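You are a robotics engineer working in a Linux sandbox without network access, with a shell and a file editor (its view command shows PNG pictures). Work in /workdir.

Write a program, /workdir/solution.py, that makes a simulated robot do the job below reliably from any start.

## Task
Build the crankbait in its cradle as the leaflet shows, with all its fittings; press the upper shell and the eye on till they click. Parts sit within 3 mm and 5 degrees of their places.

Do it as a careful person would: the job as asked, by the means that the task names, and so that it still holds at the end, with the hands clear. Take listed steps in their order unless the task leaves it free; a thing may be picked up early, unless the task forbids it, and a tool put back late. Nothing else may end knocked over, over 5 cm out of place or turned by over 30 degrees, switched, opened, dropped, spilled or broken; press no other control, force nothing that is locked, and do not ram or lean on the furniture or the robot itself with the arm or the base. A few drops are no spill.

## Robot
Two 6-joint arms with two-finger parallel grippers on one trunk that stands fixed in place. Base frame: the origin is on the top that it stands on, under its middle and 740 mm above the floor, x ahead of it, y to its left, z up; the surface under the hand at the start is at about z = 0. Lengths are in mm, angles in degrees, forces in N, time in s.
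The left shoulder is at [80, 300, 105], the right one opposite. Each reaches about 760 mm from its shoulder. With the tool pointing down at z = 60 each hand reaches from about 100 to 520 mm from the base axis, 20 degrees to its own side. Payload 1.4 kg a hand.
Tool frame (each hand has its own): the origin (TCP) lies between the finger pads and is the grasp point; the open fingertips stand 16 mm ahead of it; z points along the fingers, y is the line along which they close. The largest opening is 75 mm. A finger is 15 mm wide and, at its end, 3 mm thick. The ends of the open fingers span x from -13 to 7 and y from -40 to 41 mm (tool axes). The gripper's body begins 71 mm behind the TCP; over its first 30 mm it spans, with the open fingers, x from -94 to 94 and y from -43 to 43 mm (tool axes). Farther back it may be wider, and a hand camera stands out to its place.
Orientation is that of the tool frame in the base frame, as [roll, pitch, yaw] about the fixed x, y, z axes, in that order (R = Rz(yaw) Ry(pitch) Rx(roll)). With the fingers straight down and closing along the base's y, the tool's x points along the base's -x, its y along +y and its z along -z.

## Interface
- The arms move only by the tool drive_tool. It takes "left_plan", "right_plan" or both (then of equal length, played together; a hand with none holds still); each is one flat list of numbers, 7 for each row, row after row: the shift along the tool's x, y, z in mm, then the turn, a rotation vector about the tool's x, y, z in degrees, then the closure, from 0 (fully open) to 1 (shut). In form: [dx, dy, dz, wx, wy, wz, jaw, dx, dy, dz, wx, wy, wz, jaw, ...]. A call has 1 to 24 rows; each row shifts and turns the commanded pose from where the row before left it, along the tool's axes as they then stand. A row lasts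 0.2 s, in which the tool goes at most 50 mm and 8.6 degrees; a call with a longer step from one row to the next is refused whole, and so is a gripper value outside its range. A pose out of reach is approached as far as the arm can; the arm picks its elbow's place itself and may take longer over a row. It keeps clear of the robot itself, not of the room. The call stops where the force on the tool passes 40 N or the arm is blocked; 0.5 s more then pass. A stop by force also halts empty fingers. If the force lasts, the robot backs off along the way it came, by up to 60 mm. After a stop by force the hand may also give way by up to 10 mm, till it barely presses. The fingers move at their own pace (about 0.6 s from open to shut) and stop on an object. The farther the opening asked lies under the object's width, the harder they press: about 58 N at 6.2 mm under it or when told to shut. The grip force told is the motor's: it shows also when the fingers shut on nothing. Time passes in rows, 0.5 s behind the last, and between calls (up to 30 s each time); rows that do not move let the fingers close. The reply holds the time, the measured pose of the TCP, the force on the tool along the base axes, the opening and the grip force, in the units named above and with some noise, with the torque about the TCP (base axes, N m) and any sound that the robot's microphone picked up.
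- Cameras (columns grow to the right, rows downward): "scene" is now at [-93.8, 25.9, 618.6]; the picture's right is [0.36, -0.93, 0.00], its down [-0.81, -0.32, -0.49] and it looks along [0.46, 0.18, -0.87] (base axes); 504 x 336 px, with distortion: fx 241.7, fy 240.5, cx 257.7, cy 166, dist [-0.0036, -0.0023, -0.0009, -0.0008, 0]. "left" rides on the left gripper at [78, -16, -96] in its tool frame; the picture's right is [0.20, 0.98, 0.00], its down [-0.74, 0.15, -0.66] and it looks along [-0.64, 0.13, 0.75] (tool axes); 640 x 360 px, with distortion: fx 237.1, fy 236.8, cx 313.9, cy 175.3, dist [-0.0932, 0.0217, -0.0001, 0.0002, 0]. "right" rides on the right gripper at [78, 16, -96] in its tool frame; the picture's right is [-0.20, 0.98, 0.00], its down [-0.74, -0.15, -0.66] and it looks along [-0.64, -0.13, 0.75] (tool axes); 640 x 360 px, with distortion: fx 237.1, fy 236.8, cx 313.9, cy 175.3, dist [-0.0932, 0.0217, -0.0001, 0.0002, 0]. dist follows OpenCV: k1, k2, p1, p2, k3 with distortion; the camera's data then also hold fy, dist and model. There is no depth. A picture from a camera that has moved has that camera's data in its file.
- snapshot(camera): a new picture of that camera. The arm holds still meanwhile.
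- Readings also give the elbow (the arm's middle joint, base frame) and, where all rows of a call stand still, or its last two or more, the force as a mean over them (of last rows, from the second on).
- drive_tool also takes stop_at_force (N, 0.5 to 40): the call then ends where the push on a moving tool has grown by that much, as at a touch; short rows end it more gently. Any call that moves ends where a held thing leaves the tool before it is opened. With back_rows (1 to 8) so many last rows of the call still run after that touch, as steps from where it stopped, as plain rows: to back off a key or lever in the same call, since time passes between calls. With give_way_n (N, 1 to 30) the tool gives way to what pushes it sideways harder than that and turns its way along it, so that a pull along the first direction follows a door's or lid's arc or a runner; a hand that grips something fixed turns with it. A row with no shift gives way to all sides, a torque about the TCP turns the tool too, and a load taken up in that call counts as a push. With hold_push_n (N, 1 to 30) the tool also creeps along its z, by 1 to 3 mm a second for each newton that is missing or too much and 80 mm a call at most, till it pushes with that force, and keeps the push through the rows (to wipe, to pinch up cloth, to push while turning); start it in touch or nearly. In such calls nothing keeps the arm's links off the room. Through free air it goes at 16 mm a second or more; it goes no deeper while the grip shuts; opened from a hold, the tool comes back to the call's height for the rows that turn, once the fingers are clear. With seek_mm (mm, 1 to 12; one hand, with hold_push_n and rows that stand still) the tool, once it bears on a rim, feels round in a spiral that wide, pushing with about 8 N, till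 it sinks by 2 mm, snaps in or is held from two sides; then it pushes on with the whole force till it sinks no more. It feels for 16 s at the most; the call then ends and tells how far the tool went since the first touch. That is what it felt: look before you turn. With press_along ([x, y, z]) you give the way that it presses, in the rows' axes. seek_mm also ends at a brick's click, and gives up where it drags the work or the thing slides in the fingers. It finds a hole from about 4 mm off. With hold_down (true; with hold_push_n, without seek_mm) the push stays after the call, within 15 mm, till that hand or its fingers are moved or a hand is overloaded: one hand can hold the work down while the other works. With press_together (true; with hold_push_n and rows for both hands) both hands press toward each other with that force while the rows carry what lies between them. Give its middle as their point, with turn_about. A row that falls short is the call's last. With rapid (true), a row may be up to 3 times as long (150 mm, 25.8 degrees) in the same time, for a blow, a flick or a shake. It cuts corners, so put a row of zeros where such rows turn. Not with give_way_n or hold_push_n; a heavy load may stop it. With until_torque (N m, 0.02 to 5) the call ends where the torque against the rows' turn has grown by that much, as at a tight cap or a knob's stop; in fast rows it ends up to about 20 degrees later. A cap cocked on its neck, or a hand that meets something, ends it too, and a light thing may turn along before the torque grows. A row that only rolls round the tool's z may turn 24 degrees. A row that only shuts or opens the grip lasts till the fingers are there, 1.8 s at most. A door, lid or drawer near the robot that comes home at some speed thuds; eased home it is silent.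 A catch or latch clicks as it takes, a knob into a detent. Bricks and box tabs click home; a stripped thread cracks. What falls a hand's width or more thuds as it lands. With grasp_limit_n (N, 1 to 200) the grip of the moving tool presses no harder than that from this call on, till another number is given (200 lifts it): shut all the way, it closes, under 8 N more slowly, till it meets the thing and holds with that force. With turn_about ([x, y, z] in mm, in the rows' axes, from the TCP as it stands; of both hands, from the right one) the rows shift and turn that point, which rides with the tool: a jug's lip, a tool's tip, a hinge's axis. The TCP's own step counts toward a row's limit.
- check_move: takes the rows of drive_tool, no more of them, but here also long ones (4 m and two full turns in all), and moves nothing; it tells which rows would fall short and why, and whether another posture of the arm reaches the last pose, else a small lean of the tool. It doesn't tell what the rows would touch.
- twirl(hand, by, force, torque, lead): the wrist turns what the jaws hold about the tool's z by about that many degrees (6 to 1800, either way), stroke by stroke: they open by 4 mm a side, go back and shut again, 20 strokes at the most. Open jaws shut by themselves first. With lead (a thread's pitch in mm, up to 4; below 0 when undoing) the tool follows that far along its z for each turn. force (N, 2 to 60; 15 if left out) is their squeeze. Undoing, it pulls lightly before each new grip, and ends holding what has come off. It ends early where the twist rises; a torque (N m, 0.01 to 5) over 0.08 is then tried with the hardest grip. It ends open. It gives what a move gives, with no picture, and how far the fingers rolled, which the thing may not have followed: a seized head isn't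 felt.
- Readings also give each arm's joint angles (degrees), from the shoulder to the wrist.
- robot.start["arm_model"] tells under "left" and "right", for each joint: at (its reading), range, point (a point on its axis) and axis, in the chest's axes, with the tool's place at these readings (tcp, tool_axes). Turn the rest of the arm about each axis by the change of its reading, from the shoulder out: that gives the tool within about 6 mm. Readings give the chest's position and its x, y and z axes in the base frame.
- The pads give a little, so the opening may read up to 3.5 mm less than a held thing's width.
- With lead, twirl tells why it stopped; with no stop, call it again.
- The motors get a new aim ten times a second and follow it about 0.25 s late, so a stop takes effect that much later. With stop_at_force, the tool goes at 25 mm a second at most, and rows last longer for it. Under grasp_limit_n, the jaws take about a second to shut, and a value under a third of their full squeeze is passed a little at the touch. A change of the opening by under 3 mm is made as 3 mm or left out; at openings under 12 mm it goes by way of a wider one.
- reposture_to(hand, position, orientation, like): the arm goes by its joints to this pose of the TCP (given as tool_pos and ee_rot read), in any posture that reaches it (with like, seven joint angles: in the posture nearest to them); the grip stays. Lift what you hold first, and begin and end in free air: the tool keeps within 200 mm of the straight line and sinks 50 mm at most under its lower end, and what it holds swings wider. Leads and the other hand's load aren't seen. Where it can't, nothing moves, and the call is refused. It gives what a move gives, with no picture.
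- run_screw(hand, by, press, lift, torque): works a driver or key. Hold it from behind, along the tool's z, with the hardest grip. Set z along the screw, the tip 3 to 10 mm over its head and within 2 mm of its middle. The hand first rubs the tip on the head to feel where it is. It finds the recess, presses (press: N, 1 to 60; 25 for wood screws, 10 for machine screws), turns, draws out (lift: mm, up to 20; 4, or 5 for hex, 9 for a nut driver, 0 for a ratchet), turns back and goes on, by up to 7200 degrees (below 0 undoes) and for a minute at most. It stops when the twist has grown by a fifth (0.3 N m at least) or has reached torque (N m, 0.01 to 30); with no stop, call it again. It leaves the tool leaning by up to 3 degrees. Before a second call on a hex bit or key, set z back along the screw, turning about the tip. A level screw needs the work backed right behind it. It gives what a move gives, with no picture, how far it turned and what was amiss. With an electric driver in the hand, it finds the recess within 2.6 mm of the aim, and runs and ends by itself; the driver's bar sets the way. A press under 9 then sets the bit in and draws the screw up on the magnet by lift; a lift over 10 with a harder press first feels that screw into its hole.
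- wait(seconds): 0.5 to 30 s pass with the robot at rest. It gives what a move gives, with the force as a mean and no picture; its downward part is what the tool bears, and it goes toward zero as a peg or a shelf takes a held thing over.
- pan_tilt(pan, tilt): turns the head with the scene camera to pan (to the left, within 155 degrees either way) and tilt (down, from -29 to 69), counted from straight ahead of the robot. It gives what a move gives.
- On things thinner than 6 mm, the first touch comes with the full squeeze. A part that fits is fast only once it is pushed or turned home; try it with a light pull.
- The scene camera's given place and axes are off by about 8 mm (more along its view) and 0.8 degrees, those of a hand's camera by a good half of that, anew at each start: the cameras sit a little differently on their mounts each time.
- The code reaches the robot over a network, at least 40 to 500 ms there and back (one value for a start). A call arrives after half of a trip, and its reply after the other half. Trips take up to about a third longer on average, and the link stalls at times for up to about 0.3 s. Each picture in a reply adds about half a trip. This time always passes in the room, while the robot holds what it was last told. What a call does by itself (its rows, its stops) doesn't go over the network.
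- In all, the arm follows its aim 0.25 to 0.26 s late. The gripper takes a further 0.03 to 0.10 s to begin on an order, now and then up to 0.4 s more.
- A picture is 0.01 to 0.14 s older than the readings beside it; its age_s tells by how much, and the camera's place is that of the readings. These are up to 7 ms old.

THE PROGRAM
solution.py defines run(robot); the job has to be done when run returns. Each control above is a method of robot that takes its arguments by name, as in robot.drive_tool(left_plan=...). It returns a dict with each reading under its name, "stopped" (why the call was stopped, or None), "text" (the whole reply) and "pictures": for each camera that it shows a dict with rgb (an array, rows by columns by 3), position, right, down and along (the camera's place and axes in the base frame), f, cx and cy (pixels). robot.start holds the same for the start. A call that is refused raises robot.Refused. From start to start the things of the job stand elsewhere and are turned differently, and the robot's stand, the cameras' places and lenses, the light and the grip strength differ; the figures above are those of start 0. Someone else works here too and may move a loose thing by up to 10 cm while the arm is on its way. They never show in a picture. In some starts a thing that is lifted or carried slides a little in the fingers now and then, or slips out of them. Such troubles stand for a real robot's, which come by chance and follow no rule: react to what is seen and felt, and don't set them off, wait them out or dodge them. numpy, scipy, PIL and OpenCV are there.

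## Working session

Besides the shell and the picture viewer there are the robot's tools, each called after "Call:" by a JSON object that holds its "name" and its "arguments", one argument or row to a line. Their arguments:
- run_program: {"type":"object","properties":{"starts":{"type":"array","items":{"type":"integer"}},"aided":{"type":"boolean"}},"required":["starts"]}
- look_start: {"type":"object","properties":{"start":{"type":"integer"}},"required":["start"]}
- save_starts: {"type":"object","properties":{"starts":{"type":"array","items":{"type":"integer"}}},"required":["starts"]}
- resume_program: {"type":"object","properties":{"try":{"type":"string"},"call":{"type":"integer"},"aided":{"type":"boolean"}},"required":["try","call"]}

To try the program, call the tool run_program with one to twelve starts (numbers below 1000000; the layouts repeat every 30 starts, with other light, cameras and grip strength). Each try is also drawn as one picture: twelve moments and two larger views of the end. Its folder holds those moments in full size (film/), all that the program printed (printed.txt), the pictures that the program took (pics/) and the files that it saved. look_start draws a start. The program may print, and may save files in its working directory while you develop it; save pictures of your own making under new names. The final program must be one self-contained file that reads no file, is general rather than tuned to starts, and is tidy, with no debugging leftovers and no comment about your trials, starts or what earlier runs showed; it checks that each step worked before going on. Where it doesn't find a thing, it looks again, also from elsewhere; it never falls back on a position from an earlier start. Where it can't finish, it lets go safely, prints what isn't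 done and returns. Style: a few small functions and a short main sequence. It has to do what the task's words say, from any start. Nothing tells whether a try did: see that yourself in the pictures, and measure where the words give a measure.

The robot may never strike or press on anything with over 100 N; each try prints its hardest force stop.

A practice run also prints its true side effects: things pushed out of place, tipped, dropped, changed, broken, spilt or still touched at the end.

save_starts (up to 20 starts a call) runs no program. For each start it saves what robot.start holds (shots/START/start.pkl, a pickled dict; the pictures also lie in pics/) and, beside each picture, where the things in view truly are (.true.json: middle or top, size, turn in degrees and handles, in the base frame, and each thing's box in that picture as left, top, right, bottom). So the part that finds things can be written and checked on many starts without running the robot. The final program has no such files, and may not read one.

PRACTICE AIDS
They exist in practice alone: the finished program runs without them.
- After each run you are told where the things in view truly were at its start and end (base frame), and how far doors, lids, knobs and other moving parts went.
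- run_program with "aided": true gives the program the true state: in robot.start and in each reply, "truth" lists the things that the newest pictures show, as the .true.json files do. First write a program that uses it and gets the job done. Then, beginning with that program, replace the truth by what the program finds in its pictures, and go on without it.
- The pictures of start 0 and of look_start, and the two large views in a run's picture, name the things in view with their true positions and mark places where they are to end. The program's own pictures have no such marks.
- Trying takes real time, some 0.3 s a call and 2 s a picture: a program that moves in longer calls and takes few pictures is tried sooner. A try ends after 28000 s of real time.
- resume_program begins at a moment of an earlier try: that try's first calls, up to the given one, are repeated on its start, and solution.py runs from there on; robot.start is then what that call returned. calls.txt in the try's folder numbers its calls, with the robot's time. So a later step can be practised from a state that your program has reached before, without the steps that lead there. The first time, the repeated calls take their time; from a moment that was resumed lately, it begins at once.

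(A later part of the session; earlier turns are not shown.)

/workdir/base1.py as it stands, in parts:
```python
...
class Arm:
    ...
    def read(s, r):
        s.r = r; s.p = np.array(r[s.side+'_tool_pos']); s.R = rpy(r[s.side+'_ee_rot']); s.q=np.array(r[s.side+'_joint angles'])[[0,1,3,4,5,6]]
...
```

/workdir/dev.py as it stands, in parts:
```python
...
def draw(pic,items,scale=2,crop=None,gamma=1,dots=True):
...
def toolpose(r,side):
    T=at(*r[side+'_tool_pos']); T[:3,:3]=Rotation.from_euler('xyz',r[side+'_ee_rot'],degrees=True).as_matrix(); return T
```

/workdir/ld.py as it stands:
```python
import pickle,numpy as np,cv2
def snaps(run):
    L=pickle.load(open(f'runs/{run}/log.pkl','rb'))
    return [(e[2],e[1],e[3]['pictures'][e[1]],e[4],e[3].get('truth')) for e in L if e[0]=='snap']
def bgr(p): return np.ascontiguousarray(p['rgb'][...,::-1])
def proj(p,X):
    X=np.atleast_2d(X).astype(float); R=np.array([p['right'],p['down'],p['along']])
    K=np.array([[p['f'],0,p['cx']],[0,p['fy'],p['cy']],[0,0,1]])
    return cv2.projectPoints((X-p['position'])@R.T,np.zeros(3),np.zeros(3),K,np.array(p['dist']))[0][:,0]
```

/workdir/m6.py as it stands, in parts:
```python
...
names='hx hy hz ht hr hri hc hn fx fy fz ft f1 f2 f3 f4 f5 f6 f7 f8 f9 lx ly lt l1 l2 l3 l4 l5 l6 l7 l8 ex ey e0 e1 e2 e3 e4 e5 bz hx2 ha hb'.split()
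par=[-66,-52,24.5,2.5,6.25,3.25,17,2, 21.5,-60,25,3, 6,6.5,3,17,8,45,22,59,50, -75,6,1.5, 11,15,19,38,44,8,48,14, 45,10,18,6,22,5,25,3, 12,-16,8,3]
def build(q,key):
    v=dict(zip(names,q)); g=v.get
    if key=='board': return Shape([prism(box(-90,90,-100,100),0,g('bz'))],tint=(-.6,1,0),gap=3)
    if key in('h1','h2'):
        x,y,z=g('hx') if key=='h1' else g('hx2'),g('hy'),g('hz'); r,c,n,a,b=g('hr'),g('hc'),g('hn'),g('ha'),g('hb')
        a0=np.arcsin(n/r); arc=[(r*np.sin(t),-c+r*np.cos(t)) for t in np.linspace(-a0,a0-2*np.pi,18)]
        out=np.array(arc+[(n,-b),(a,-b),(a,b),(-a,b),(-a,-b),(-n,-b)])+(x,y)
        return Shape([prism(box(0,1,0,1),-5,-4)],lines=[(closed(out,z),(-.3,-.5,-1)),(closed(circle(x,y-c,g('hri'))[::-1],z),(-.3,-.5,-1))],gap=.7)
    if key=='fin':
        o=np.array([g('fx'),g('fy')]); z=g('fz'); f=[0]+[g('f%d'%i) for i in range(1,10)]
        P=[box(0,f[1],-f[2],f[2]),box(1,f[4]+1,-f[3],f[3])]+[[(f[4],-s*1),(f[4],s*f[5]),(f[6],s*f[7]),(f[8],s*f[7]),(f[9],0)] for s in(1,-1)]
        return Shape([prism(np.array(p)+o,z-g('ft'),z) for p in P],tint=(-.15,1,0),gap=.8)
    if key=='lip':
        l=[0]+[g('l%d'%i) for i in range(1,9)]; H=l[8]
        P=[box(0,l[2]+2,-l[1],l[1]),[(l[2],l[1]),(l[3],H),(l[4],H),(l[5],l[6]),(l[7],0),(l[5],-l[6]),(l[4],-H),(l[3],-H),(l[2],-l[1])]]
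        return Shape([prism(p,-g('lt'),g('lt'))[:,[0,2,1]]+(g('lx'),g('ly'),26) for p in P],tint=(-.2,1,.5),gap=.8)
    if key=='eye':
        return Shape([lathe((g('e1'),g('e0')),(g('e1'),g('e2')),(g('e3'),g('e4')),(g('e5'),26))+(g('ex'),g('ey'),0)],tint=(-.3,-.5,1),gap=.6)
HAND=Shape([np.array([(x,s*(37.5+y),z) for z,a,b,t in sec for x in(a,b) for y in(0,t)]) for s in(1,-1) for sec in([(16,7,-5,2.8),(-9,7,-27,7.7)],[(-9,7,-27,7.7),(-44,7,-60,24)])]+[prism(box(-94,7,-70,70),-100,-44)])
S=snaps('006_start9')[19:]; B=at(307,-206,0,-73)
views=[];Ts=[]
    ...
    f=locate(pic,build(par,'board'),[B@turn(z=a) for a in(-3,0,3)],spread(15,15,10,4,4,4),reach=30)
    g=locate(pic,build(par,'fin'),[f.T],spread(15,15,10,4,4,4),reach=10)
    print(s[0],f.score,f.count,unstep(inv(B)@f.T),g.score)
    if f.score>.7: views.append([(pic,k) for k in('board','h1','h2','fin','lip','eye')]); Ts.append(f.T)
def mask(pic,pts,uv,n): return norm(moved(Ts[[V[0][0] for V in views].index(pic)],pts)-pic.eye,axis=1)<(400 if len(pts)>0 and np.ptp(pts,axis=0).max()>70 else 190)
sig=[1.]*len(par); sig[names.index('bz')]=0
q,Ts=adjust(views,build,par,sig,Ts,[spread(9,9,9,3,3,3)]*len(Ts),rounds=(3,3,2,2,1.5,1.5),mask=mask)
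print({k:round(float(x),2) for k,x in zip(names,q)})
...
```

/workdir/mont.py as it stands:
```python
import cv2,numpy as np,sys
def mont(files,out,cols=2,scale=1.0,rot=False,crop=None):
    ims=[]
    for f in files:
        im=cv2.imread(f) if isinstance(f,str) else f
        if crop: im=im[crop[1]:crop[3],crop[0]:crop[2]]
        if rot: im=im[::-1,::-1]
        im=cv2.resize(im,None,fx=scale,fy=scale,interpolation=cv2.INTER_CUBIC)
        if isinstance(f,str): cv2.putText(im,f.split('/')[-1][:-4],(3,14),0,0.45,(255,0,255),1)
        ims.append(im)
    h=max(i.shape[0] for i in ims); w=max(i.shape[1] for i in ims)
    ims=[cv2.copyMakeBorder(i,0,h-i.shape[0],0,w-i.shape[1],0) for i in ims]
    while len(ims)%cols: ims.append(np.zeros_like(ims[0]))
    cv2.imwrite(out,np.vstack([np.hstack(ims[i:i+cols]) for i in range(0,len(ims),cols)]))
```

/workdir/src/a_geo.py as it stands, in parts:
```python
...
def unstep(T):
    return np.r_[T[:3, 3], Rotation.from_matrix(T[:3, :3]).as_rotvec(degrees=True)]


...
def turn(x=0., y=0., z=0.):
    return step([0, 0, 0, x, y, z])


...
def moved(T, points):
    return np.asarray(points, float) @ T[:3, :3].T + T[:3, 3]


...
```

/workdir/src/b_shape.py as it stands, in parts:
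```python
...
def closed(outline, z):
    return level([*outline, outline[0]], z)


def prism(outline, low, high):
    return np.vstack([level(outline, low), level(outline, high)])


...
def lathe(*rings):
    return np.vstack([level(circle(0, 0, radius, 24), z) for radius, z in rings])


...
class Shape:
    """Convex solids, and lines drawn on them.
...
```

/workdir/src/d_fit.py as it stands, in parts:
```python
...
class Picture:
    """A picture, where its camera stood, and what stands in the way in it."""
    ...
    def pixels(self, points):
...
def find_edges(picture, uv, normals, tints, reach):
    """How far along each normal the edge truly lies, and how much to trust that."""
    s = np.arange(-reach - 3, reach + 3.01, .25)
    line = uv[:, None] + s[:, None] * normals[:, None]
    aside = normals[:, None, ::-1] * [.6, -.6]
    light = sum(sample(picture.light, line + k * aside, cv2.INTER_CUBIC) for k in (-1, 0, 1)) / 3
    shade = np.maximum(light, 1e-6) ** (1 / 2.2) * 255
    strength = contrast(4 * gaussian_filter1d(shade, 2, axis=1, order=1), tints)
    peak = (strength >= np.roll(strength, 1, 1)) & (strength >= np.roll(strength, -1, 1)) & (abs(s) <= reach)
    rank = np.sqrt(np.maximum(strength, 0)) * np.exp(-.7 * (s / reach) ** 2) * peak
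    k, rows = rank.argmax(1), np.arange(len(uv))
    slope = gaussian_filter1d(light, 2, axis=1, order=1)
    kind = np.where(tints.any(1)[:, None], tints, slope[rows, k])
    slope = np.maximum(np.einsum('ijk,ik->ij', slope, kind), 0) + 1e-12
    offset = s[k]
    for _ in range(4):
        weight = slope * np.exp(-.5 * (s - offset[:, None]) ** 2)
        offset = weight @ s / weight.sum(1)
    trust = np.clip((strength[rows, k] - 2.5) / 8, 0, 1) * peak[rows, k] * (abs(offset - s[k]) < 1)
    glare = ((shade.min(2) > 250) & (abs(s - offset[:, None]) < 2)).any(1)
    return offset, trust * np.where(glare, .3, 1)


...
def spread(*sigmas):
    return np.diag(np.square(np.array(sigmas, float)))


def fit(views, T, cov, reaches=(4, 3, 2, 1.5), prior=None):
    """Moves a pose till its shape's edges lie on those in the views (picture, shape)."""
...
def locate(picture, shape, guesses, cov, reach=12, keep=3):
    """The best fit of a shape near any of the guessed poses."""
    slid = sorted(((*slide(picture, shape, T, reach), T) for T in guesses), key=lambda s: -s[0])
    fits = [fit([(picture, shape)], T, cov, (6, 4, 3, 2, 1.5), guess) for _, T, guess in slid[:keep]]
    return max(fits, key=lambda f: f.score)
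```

View /workdir/v/a.png

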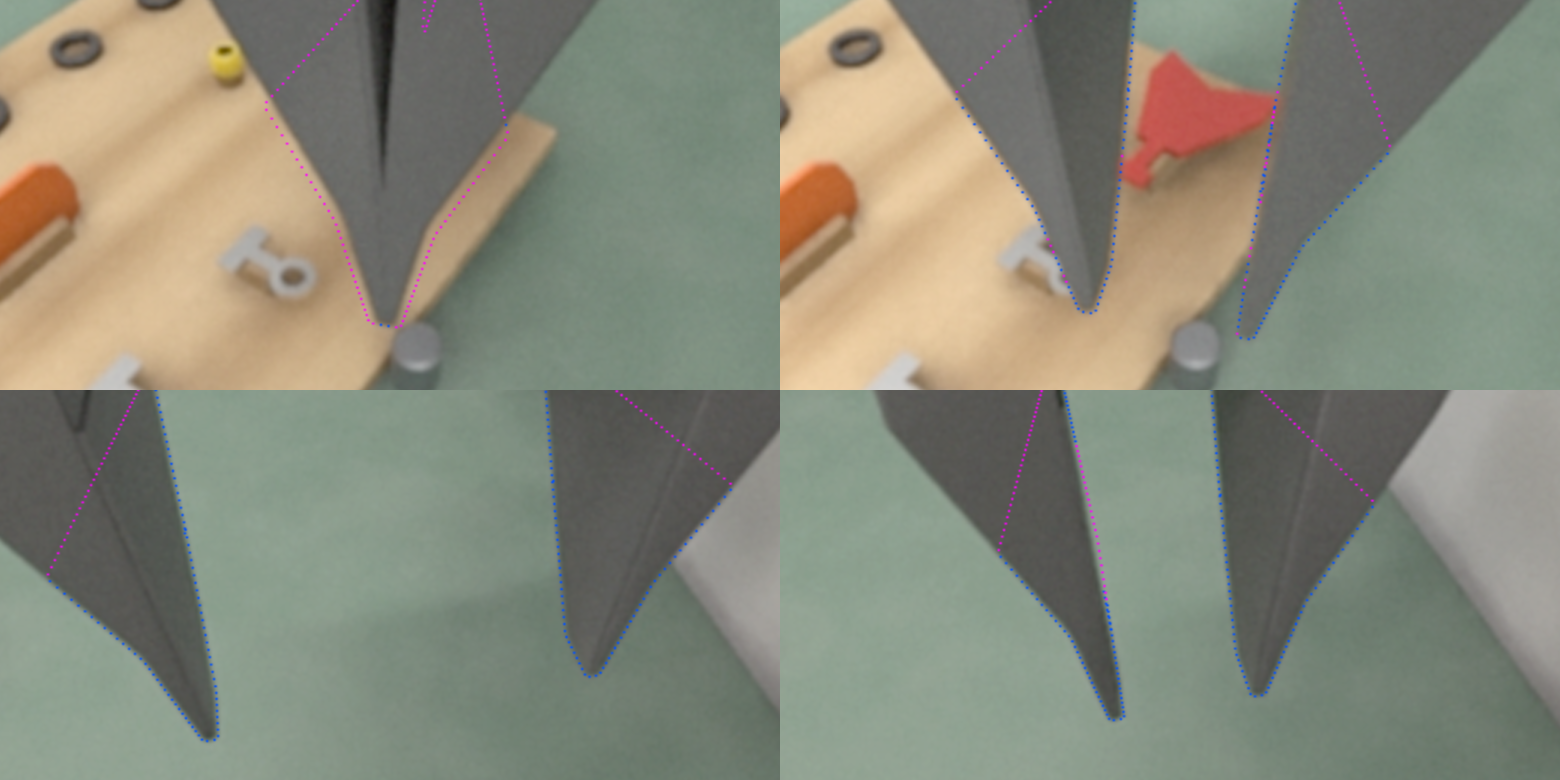

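```bash
cd /workdir; rm v/a.png; sed -n '1,/^S=snaps/p' m6.py > m6b.py; cat >> m6b.py <<'E'
ims=[]
for s in (S[0],S[3],S[9],S[15]):
    pic=Picture(s[2]); pic.screens=[(HAND,toolpose(s[3],s[1]),7)]
    f=locate(pic,build(par,'board'),[B@turn(z=a) for a in(-3,0,3)],spread(15,15,10,4,4,4),reach=30)
    ims.append(draw(pic,[(build(par,k),f.T) for k in('board','fin','h1')],1.25))
mont(ims,'v/a.png',2)
E
python3 m6b.py
```

```text
(no output)
```

View /workdir/v/a.png

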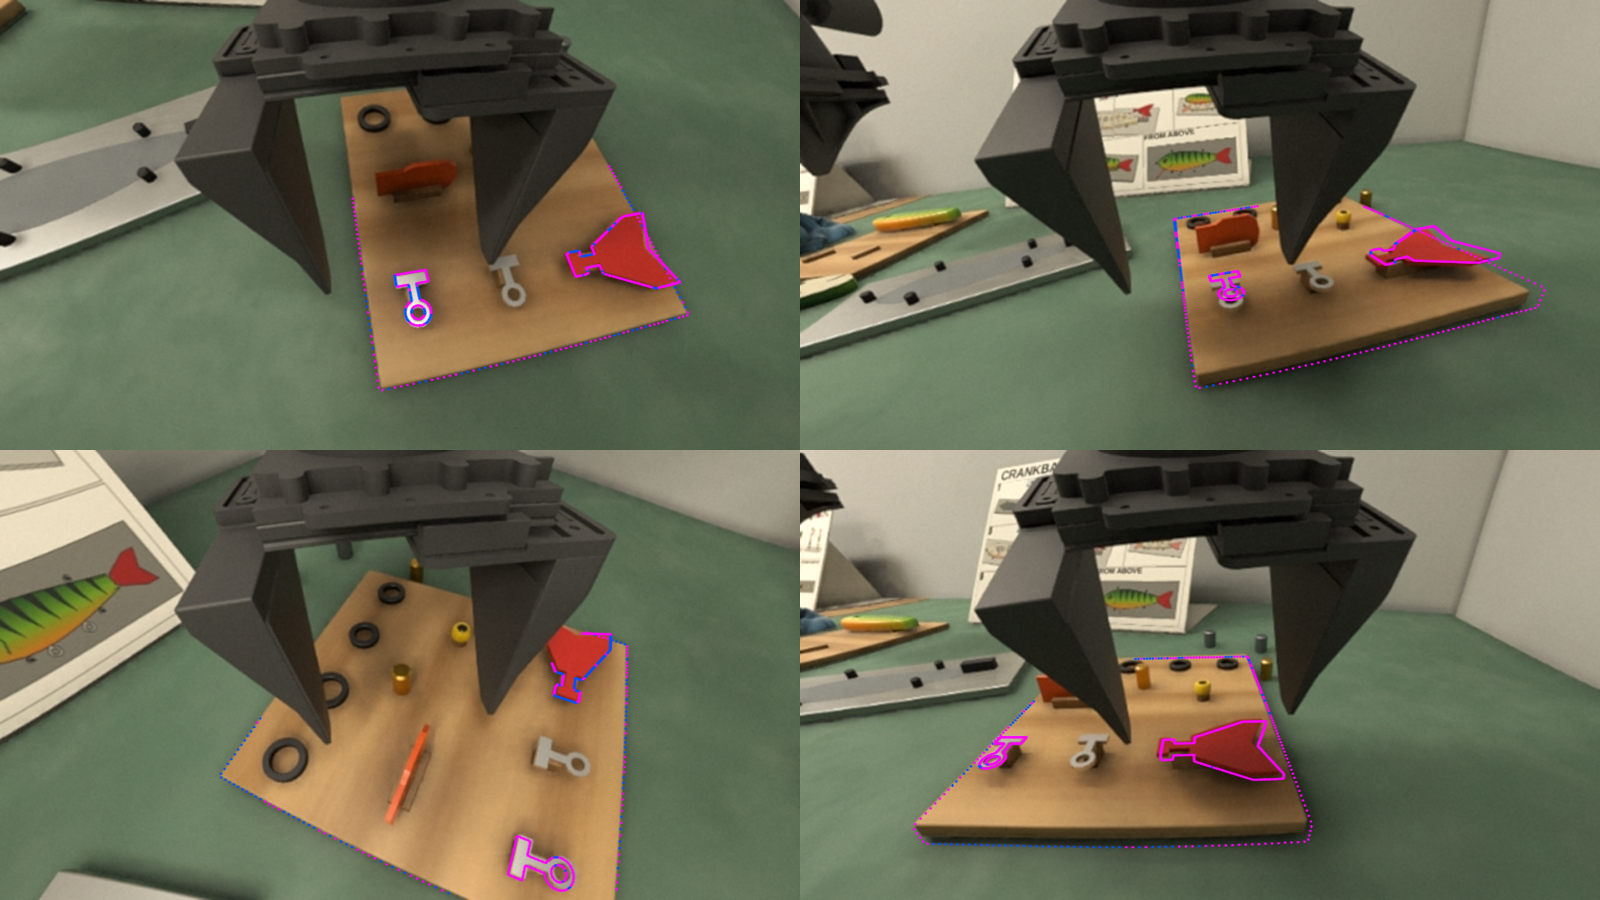

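```bash
cd /workdir; rm v/a.png; python3 - <<'E'
s=open('src/d_fit.py').read()
s=s.replace("""    kind = np.where(tints.any(1)[:, None], tints, slope[rows, k])
""","""    inside = shade[rows, np.maximum(k - 8, 0)] + 10
    kind = np.where(tints.any(1)[:, None], tints / inside ** 1.2, slope[rows, k])
""").replace("0) + 1e-12\n    offset","0) + 1e-15\n    offset")
open('src/d_fit.py','w').write(s)
s=open('m6.py').read()
s=s.replace("return Shape([prism(box(-90,90,-100,100),0,g('bz'))],tint=(-.6,1,0),gap=3)","return Shape([prism(box(-90,90,-100,100),0,11)],lines=[(closed(box(-89.5,89.5,-99.5,99.5),g('bz')),(-1,0,0))],gap=3)\n    if key=='rings': return Shape([lathe((g(r)-1.2,12.3),(g(r),12+g('rh')*.3),(g(r),12+g('rh')*.7),(g(r)-1.4,12+g('rh')))+(g(x),g('ry'),0) for x,r in(('r1','ra'),('r2','ra'),('r3','rb'),('r4','rb'))],tint=(1,.5,0),gap=2)")
s=s.replace("ha hb'","ha hb r1 r2 r3 r4 ry ra rb rh'").replace("12,-16,8,3]","11.7,-16,8,3, -66,-24,18,58,70,11.5,10,4]")
s=s.replace("tint=(-.15,1,0)","tint=(-.28,1,0)").replace("tint=(-.2,1,.5)","tint=(-.42,1,.5)").replace("tint=(-.3,-.5,1)","tint=(-.1,-.1,1)")
s=s.replace("    g=locate(pic,build(par,'fin'),[f.T],spread(15,15,10,4,4,4),reach=10)\n","    f=fit([(pic,build(par,k)) for k in('board','fin','h1','h2','lip')],f.T,spread(15,15,10,4,4,4),(6,4,3,2),B)\n")
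s=s.replace("print(s[0],f.score,f.count,unstep(inv(B)@f.T),g.score)","print(round(f.score,2),end=' ')").replace("f.score>.7","f.score>.45").replace("'lip','eye')]","'lip','eye','rings')]").replace("sig[names.index('bz')]=0","sig[names.index('bz')]=0; sig[-8:-3]=[4]*5").replace("rounds=(3,3,2,2,1.5,1.5)","rounds=(6,4,3,3,2,2,1.5,1.5)")
s=s.replace("mont(ims,","for i in(2,9,11,17): pic=views[i][0][0]; ims.append(draw(pic,[(build(q,'rings'),Ts[i])],3,(pic.pixels(moved(Ts[i],(-45,70,14))),380/3,280/3)))\nmont(ims,")
open('m6.py','w').write(s)
E
time python3 m6.py
```

```text
0.78 0.7 0.71 0.72 0.74 0.57 0.54 0.76 0.15 0.81 0.76 0.69 0.64 0.81 0.64 0.87 0.19 0.89 0.69 0.69 median res 0.116 n 11804 sd [0.02 0.02 0.03 1.   0.01 0.01 0.02 0.01 0.03 0.02 0.04 0.05 0.04 0.02 0.02 0.04 0.03 0.08 0.03 0.05 0.05 0.03 0.04 0.03 0.06 0.22 0.24 0.17 0.07 0.15 0.05
 0.06 0.04 0.06 0.12 0.03 0.13 1.   1.   1.   0.03 0.02 0.01 0.05 0.04 0.05 0.06 0.05 0.02 0.03 0.07]
{'hx': -65.73, 'hy': -51.99, 'hz': 24.89, 'ht': 2.5, 'hr': 6.13, 'hri': 3.51, 'hc': 17.46, 'hn': 2.04, 'fx': 21.07, 'fy': -59.94, 'fz': 25.01, 'ft': 2.72, 'f1': 6.05, 'f2': 6.53, 'f3': 2.97, 'f4': 16.95, 'f5': 8.01, 'f6': 44.92, 'f7': 21.99, 'f8': 58.96, 'f9': 48.9, 'lx': -74.79, 'ly': 5.96, 'lt': 1.33, 'l1': 10.7, 'l2': 15.31, 'l3': 20.86, 'l4': 39.96, 'l5': 45.85, 'l6': 9.76, 'l7': 47.94, 'l8': 14.24, 'ex': 45.21, 'ey': 9.85, 'e0': 13.28, 'e1': 5.74, 'e2': 26.48, 'e3': 5.0, 'e4': 25.0, 'e5': 3.0, 'bz': 11.7, 'hx2': -15.81, 'ha': 8.02, 'hb': 3.02, 'r1': -67.74, 'r2': -21.86, 'r3': 24.06, 'r4': 67.97, 'ry': 69.76, 'ra': 12.23, 'rb': 10.84, 'rh': 5.79}
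real	2m48.605s
user	2m47.405s
sys	0m0.834s
```

View /workdir/v/a.png

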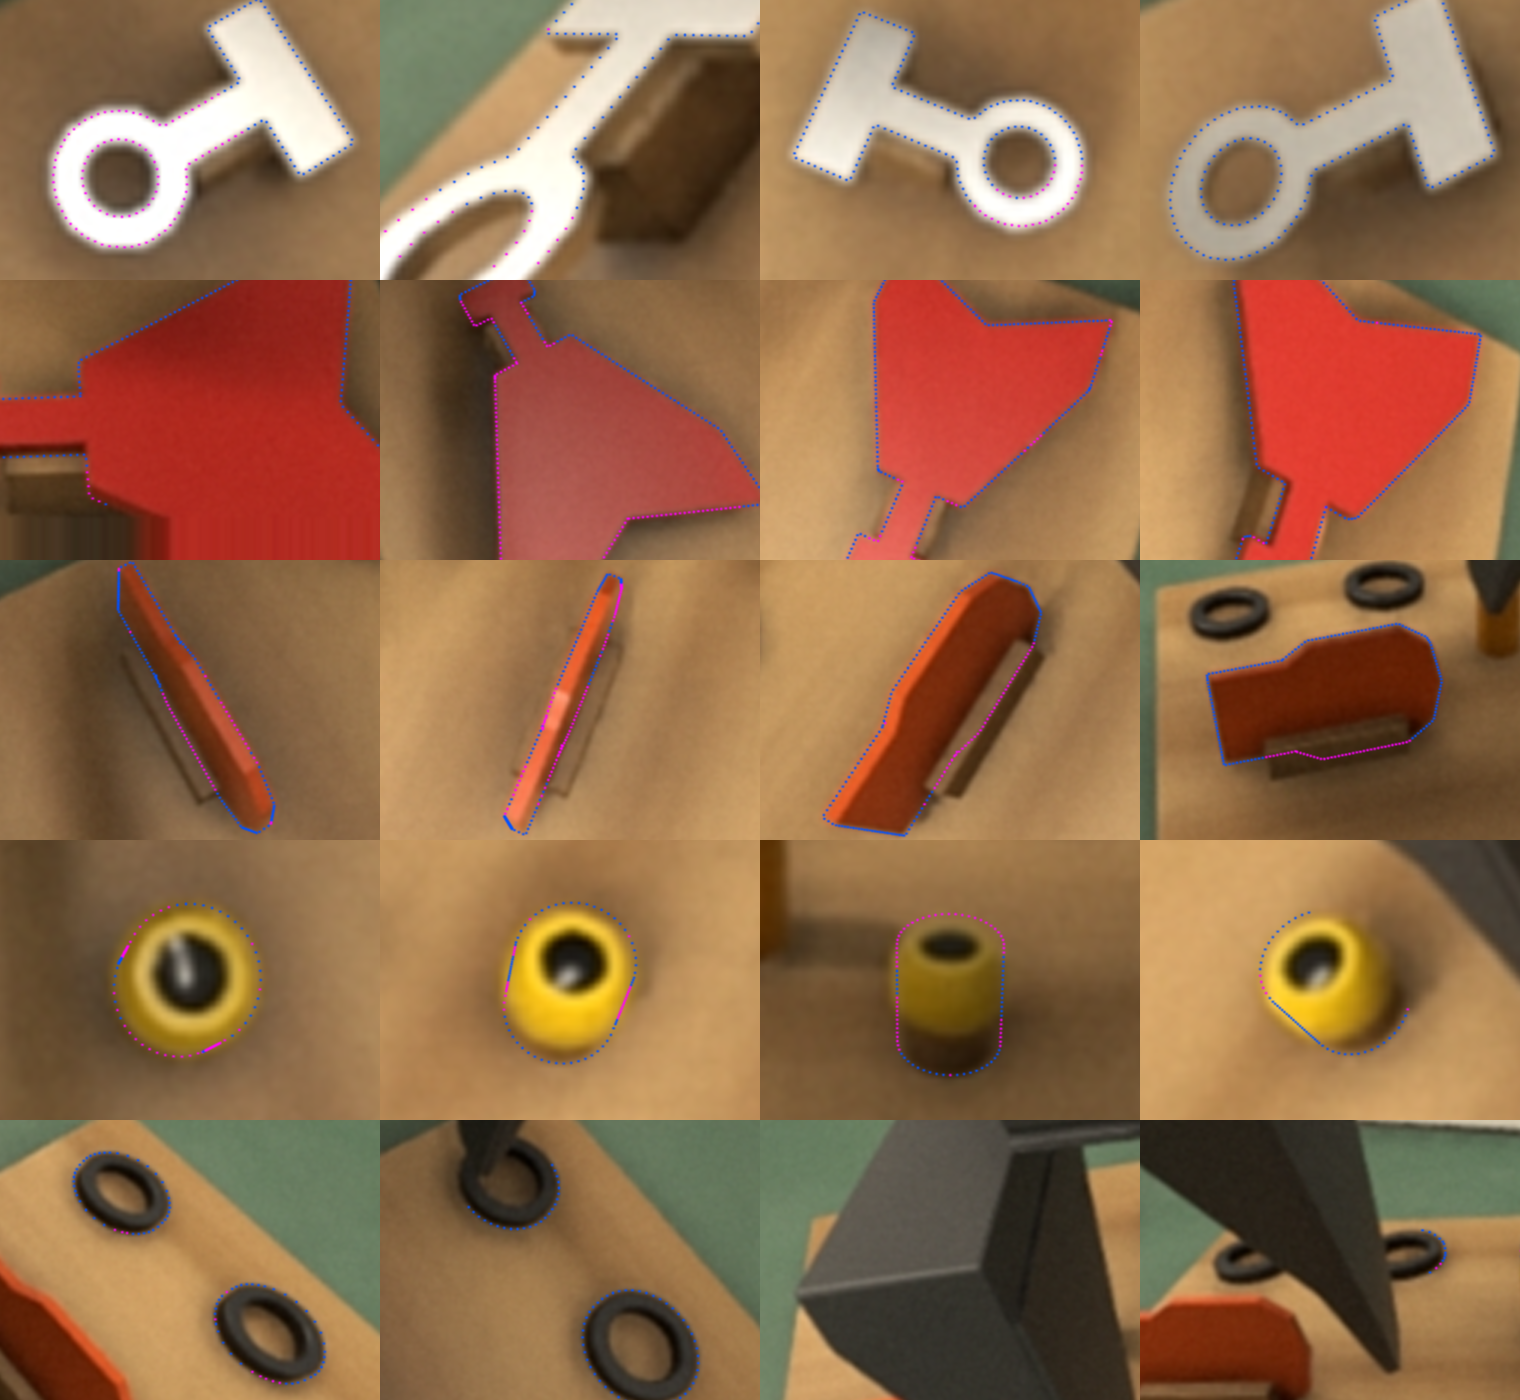

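```bash
cd /workdir; ls; ls src runs; wc -l src/* dev.py base1.py ld.py
```

```text
ba.py
base0.py
base1.py
cradle.pkl
dev.py
geo.py
kin.py
ld.py
lower.pkl
m1.py
m2.py
m3.py
m4.py
m5.py
m6.py
m6b.py
mont.py
pics
runs
shots
solution.py
src
start0
tab.py
v
runs:
002_start1
004_start9
005_start9
006_start9
007_start10

src:
a_geo.py
b_shape.py
d_fit.py
   79 src/a_geo.py
   82 src/b_shape.py
  155 src/d_fit.py
   51 dev.py
   70 base1.py
    9 ld.py
  446 total
```

```bash
cd /workdir; cat src/a_geo.py src/b_shape.py src/d_fit.py
```

```text
"""Builds the crankbait in its cradle, in the order of the leaflet.

Every thing is found by fitting its drawn shape to the edges in a hand camera's
picture. The arms are steered by those fits, since their own readings are off by
more than the half millimetre of play that the fittings have.
Lengths are in mm, angles in degrees; poses are 4 x 4 matrices.
"""
import itertools

import cv2
import numpy as np
from scipy.ndimage import gaussian_filter1d
from scipy.optimize import least_squares
from scipy.spatial import ConvexHull
from scipy.spatial.transform import Rotation

norm = np.linalg.norm
UP = np.array([0., 0., 1.])


class Trouble(Exception):
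    """A step did not work."""


# ---------------------------------------------------------------- poses

def step(v):
    """The pose made of a shift v[:3] and a rotation vector v[3:]."""
    T = np.eye(4)
    T[:3, :3] = cv2.Rodrigues(np.radians(np.array(v[3:], float)))[0]
    T[:3, 3] = v[:3]
    return T


def unstep(T):
    return np.r_[T[:3, 3], Rotation.from_matrix(T[:3, :3]).as_rotvec(degrees=True)]


def at(x=0., y=0., z=0., yaw=0.):
    return step([x, y, z, 0, 0, yaw])


def turn(x=0., y=0., z=0.):
    return step([0, 0, 0, x, y, z])


def frame(axes, origin):
    u, _, vt = np.linalg.svd(np.array(axes, float).T)
    T = at(*origin)
    T[:3, :3] = u @ vt
    return T


def inv(T):
    R = np.eye(4)
    R[:3, :3] = T[:3, :3].T
    R[:3, 3] = -T[:3, 3] @ T[:3, :3]
    return R


def moved(T, points):
    return np.asarray(points, float) @ T[:3, :3].T + T[:3, 3]


def unit(v):
    return v / (norm(v, axis=-1, keepdims=True) + 1e-12)


def yaw_of(T):
    return np.degrees(np.arctan2(T[1, 0], T[0, 0]))


def tilt_of(T):
    return np.degrees(np.arccos(np.clip(T[2, 2], -1, 1)))


def wrap(angle):
    return (angle + 180) % 360 - 180


# ---------------------------------------------------------------- shapes

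def level(outline, z):
    return np.c_[np.array(outline, float), np.full(len(outline), z)]


def closed(outline, z):
    return level([*outline, outline[0]], z)


def prism(outline, low, high):
    return np.vstack([level(outline, low), level(outline, high)])


def box(x0, x1, y0, y1):
    return [(x0, y0), (x1, y0), (x1, y1), (x0, y1)]


def circle(x, y, radius, n=16):
    a = np.arange(n) * 2 * np.pi / n
    return np.c_[x + radius * np.cos(a), y + radius * np.sin(a)]


def lathe(*rings):
    return np.vstack([level(circle(0, 0, radius, 24), z) for radius, z in rings])


def along(starts, ends, gap):
    """Points about a gap apart on the given segments, with their directions."""
    count = np.maximum(1, np.round(norm(ends - starts, axis=1) / gap)).astype(int)
    k = np.repeat(np.arange(len(count)), count)
    part = (np.arange(len(k)) - (np.cumsum(count) - count)[k] + .5) / count[k]
    return starts[k] + part[:, None] * (ends - starts)[k], unit(ends - starts)[k]


class Shape:
    """Convex solids, and lines drawn on them.

    A tint is the change of colour across an edge, from the inside outward or
    from the left of a line to its right; all zero if it may be any.
    """

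    def __init__(self, solids, tint=None, lines=(), gap=1.):
        self.solids = [np.array(s, float) for s in solids]
        self.faces = [np.unique(ConvexHull(s).equations.round(6), axis=0) for s in self.solids]
        self.tint, self.gap = tint, gap
        self.marks = []
        for line, line_tint in lines:
            points, ways = along(line[:-1], line[1:], gap)
            self.marks.append((points, ways, np.tile(line_tint, (len(points), 1))))

    def hides(self, eye, points, margin=0., short=.6):
        """Which of the points have this shape between them and the eye."""
        rays = points - eye
        end = 1 - short / norm(rays, axis=1)
        hidden = np.zeros(len(points), bool)
        for faces in self.faces:
            rate = rays @ faces[:, :3].T + 1e-9
            meet = (margin - faces[:, 3] - faces[:, :3] @ eye) / rate
            enter = np.where(rate < 0, meet, 0).max(1)
            hidden |= enter < np.minimum(np.where(rate > 0, meet, np.inf).min(1), end)
        return hidden

    def depth(self, points):
        """How deep the points lie inside; below zero outside."""
        return -np.min([(points @ f[:, :3].T + f[:, 3]).max(1) for f in self.faces], axis=0)

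    def edges(self, eye):
        """Points, directions and tints of the edges that show from the eye."""
        found = [(p[k], w[k], t[k]) for p, w, t in self.marks for k in [~self.hides(eye, p)]]
        for solid in self.solids if self.tint is not None else ():
            ahead = unit(solid.mean(0) - eye)
            side = unit(np.cross(ahead, [.31, .53, .79]))
            flat = (solid - eye) @ np.c_[side, np.cross(side, ahead)] / ((solid - eye) @ ahead)[:, None]
            rim = solid[cv2.convexHull(flat.astype(np.float32), returnPoints=False).ravel()]
            points, ways = along(rim, np.roll(rim, -1, 0), self.gap)
            outside = points + .3 * unit(np.cross(points - eye, ways))
            k = ~self.hides(eye, outside, short=-1000)
            found.append((points[k], ways[k], np.tile(self.tint, (k.sum(), 1))))
        return [np.vstack(column) for column in zip(*found)]


# ---------------------------------------------------------------- fitting shapes to pictures

class Picture:
    """A picture, where its camera stood, and what stands in the way in it."""

    def __init__(self, data, camera=None):
        self.rgb = data['rgb'].astype(np.float32)
        self.light = (self.rgb / 255) ** 2.2
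        self.focal = np.array([data['f'], data.get('fy', data['f'])])
        self.centre = np.array([data['cx'], data['cy']])
        self.lens = np.array(data.get('dist', np.zeros(5)), float)
        self.size = np.array(self.rgb.shape[1::-1])
        told = frame([data['right'], data['down'], data['along']], data['position'])
        self.camera = told if camera is None else camera
        self.screens = []

    @property
    def eye(self):
        return self.camera[:3, 3]

    def pixels(self, points):
        p = moved(inv(self.camera), points)
        depth = np.maximum(p[..., 2], 1e-3)
        x, y = np.clip(p[..., 0] / depth, -3, 3), np.clip(p[..., 1] / depth, -3, 3)
        k1, k2, p1, p2, _ = self.lens
        r = x * x + y * y
        grow = 1 + k1 * r + k2 * r * r
        return np.stack([x * grow + 2 * p1 * x * y + p2 * (r + 2 * x * x),
                         y * grow + 2 * p2 * x * y + p1 * (r + 2 * y * y)], -1) * self.focal + self.centre

    def rays(self, pixels):
        K = np.diag([*self.focal, 1.])
        K[:2, 2] = self.centre
        flat = cv2.undistortPointsIter(np.array(pixels, float).reshape(-1, 1, 2), K, self.lens,
                                       None, None, (3, 30, 1e-6))[:, 0]
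        return unit(np.c_[flat, np.ones(len(flat))] @ self.camera[:3, :3].T)

    def on_level(self, pixels, z):
        rays = self.rays(pixels)
        return self.eye + rays * (z - self.eye[2]) / np.minimum(rays[:, 2:], -1e-3)

    def shows(self, points, but=None, border=4):
        """Which points are in the frame and behind none of the screens."""
        uv = self.pixels(points)
        seen = ((uv > border) & (uv < self.size - 1 - border)).all(1)
        for shape, T, margin in self.screens:
            if shape is not but:
                seen &= ~shape.hides(moved(inv(T), self.eye), moved(inv(T), points), margin)
        return seen

    def edges(self, shape, T):
        """A shape's visible edges: their points on it, pixels, normals and tints."""
        points, ways, tints = shape.edges(moved(inv(T), self.eye))
        k = self.shows(moved(T, points), but=shape)
        uv = self.pixels(moved(T, points[k]))
        way = unit(self.pixels(moved(T, points[k] + .1 * ways[k])) - uv)
        return points[k], uv, np.c_[-way[:, 1], way[:, 0]], tints[k]


def sample(image, uv, how=cv2.INTER_LINEAR):
    uv = uv.astype(np.float32)
    return cv2.remap(image, uv[..., 0], uv[..., 1], how, borderMode=cv2.BORDER_REPLICATE)


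def contrast(slope, tints):
    """The strength of colour slopes (edge, place, colour) of the kind that the tints ask."""
    wanted = np.einsum('ijk,ik->ij', slope, unit(tints))
    return np.where(tints.any(1)[:, None], wanted, norm(slope, axis=2))


def find_edges(picture, uv, normals, tints, reach):
    """How far along each normal the edge truly lies, and how much to trust that."""
    s = np.arange(-reach - 3, reach + 3.01, .25)
    line = uv[:, None] + s[:, None] * normals[:, None]
    aside = normals[:, None, ::-1] * [.6, -.6]
    light = sum(sample(picture.light, line + k * aside, cv2.INTER_CUBIC) for k in (-1, 0, 1)) / 3
    shade = np.maximum(light, 1e-6) ** (1 / 2.2) * 255
    strength = contrast(4 * gaussian_filter1d(shade, 2, axis=1, order=1), tints)
    peak = (strength >= np.roll(strength, 1, 1)) & (strength >= np.roll(strength, -1, 1)) & (abs(s) <= reach)
    rank = np.sqrt(np.maximum(strength, 0)) * np.exp(-.7 * (s / reach) ** 2) * peak
    k, rows = rank.argmax(1), np.arange(len(uv))
    slope = gaussian_filter1d(light, 2, axis=1, order=1)
    inside = shade[rows, np.maximum(k - 8, 0)] + 10
    kind = np.where(tints.any(1)[:, None], tints / inside ** 1.2, slope[rows, k])
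    slope = np.maximum(np.einsum('ijk,ik->ij', slope, kind), 0) + 1e-15
    offset = s[k]
    for _ in range(4):
        weight = slope * np.exp(-.5 * (s - offset[:, None]) ** 2)
        offset = weight @ s / weight.sum(1)
    trust = np.clip((strength[rows, k] - 2.5) / 8, 0, 1) * peak[rows, k] * (abs(offset - s[k]) < 1)
    glare = ((shade.min(2) > 250) & (abs(s - offset[:, None]) < 2)).any(1)
    return offset, trust * np.where(glare, .3, 1)


class Fit:
    """A pose, the share of the edges that bear it out, and how well it is known."""

    def __init__(self, T, score=0., count=0, cov=None):
        self.T, self.score, self.count, self.cov = T, score, count, cov


def spread(*sigmas):
    return np.diag(np.square(np.array(sigmas, float)))


def fit(views, T, cov, reaches=(4, 3, 2, 1.5), prior=None):
    """Moves a pose till its shape's edges lie on those in the views (picture, shape)."""
    prior = T if prior is None else prior
    firmness = np.linalg.inv(cov)
    for reach in reaches:
        J, miss, trust = [np.zeros((0, 6))], [[]], [[]]
        for picture, shape in views:
            points, uv, normals, tints = picture.edges(shape, T)
            if len(points):
                offset, weight = find_edges(picture, uv, normals, tints, reach)
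                J.append(np.stack([((picture.pixels(moved(T @ step(d), points)) - uv) * normals).sum(1)
                                   for d in .01 * np.eye(6)], 1) / .01)
                miss.append(offset)
                trust.append(weight)
        J, miss, trust = np.vstack(J), np.concatenate(miss), np.concatenate(trust)
        off, change = unstep(inv(prior) @ T), np.zeros(6)
        for width in np.geomspace(reach, max(.3, reach / 5), 5):
            weight = trust / (1 + ((miss - J @ change) / width) ** 2) ** 2 / .4 ** 2
            H = J.T @ (weight[:, None] * J) + firmness
            change = np.linalg.solve(H, J.T @ (weight * miss) - firmness @ off)
        T = T @ step(change)
    agree = np.minimum(1, 2 * trust) * np.exp(-((miss - J @ change) / .8) ** 4)
    return Fit(T, agree.sum() / max(len(agree), 15), len(agree), np.linalg.inv(H))


def slide(picture, shape, T, reach):
    """The best shift of a shape across the picture, up to a reach in pixels: (score, pose)."""
    points, uv, normals, tints = picture.edges(shape, T)
    if len(points) < 10:
        return 0., T
    k = np.linspace(0, len(points) - 1, min(len(points), 120)).astype(int)
    uv, normals, tints = uv[k], normals[k], tints[k]
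    stride = 1 if reach < 16 else 2
    s = np.arange(-reach, reach + 1, stride)
    shifts = np.stack(np.meshgrid(s, s), -1).reshape(-1, 2)
    soft = cv2.GaussianBlur(picture.rgb, (0, 0), .5 + .6 * stride)
    spots = uv[:, None] + shifts
    slope = (sample(soft, spots + normals[:, None]) - sample(soft, spots - normals[:, None])) / 2
    score = np.tanh(contrast(slope, tints) / 7).mean(0) - .05 * (shifts ** 2).sum(1) / reach ** 2
    a, b = picture.rays([uv.mean(0), uv.mean(0) + shifts[score.argmax()]])
    return score.max(), at(*picture.eye) @ turn(*np.degrees(np.cross(a, b))) @ at(*-picture.eye) @ T


def locate(picture, shape, guesses, cov, reach=12, keep=3):
    """The best fit of a shape near any of the guessed poses."""
    slid = sorted(((*slide(picture, shape, T, reach), T) for T in guesses), key=lambda s: -s[0])
    fits = [fit([(picture, shape)], T, cov, (6, 4, 3, 2, 1.5), guess) for _, T, guess in slid[:keep]]
    return max(fits, key=lambda f: f.score)
```

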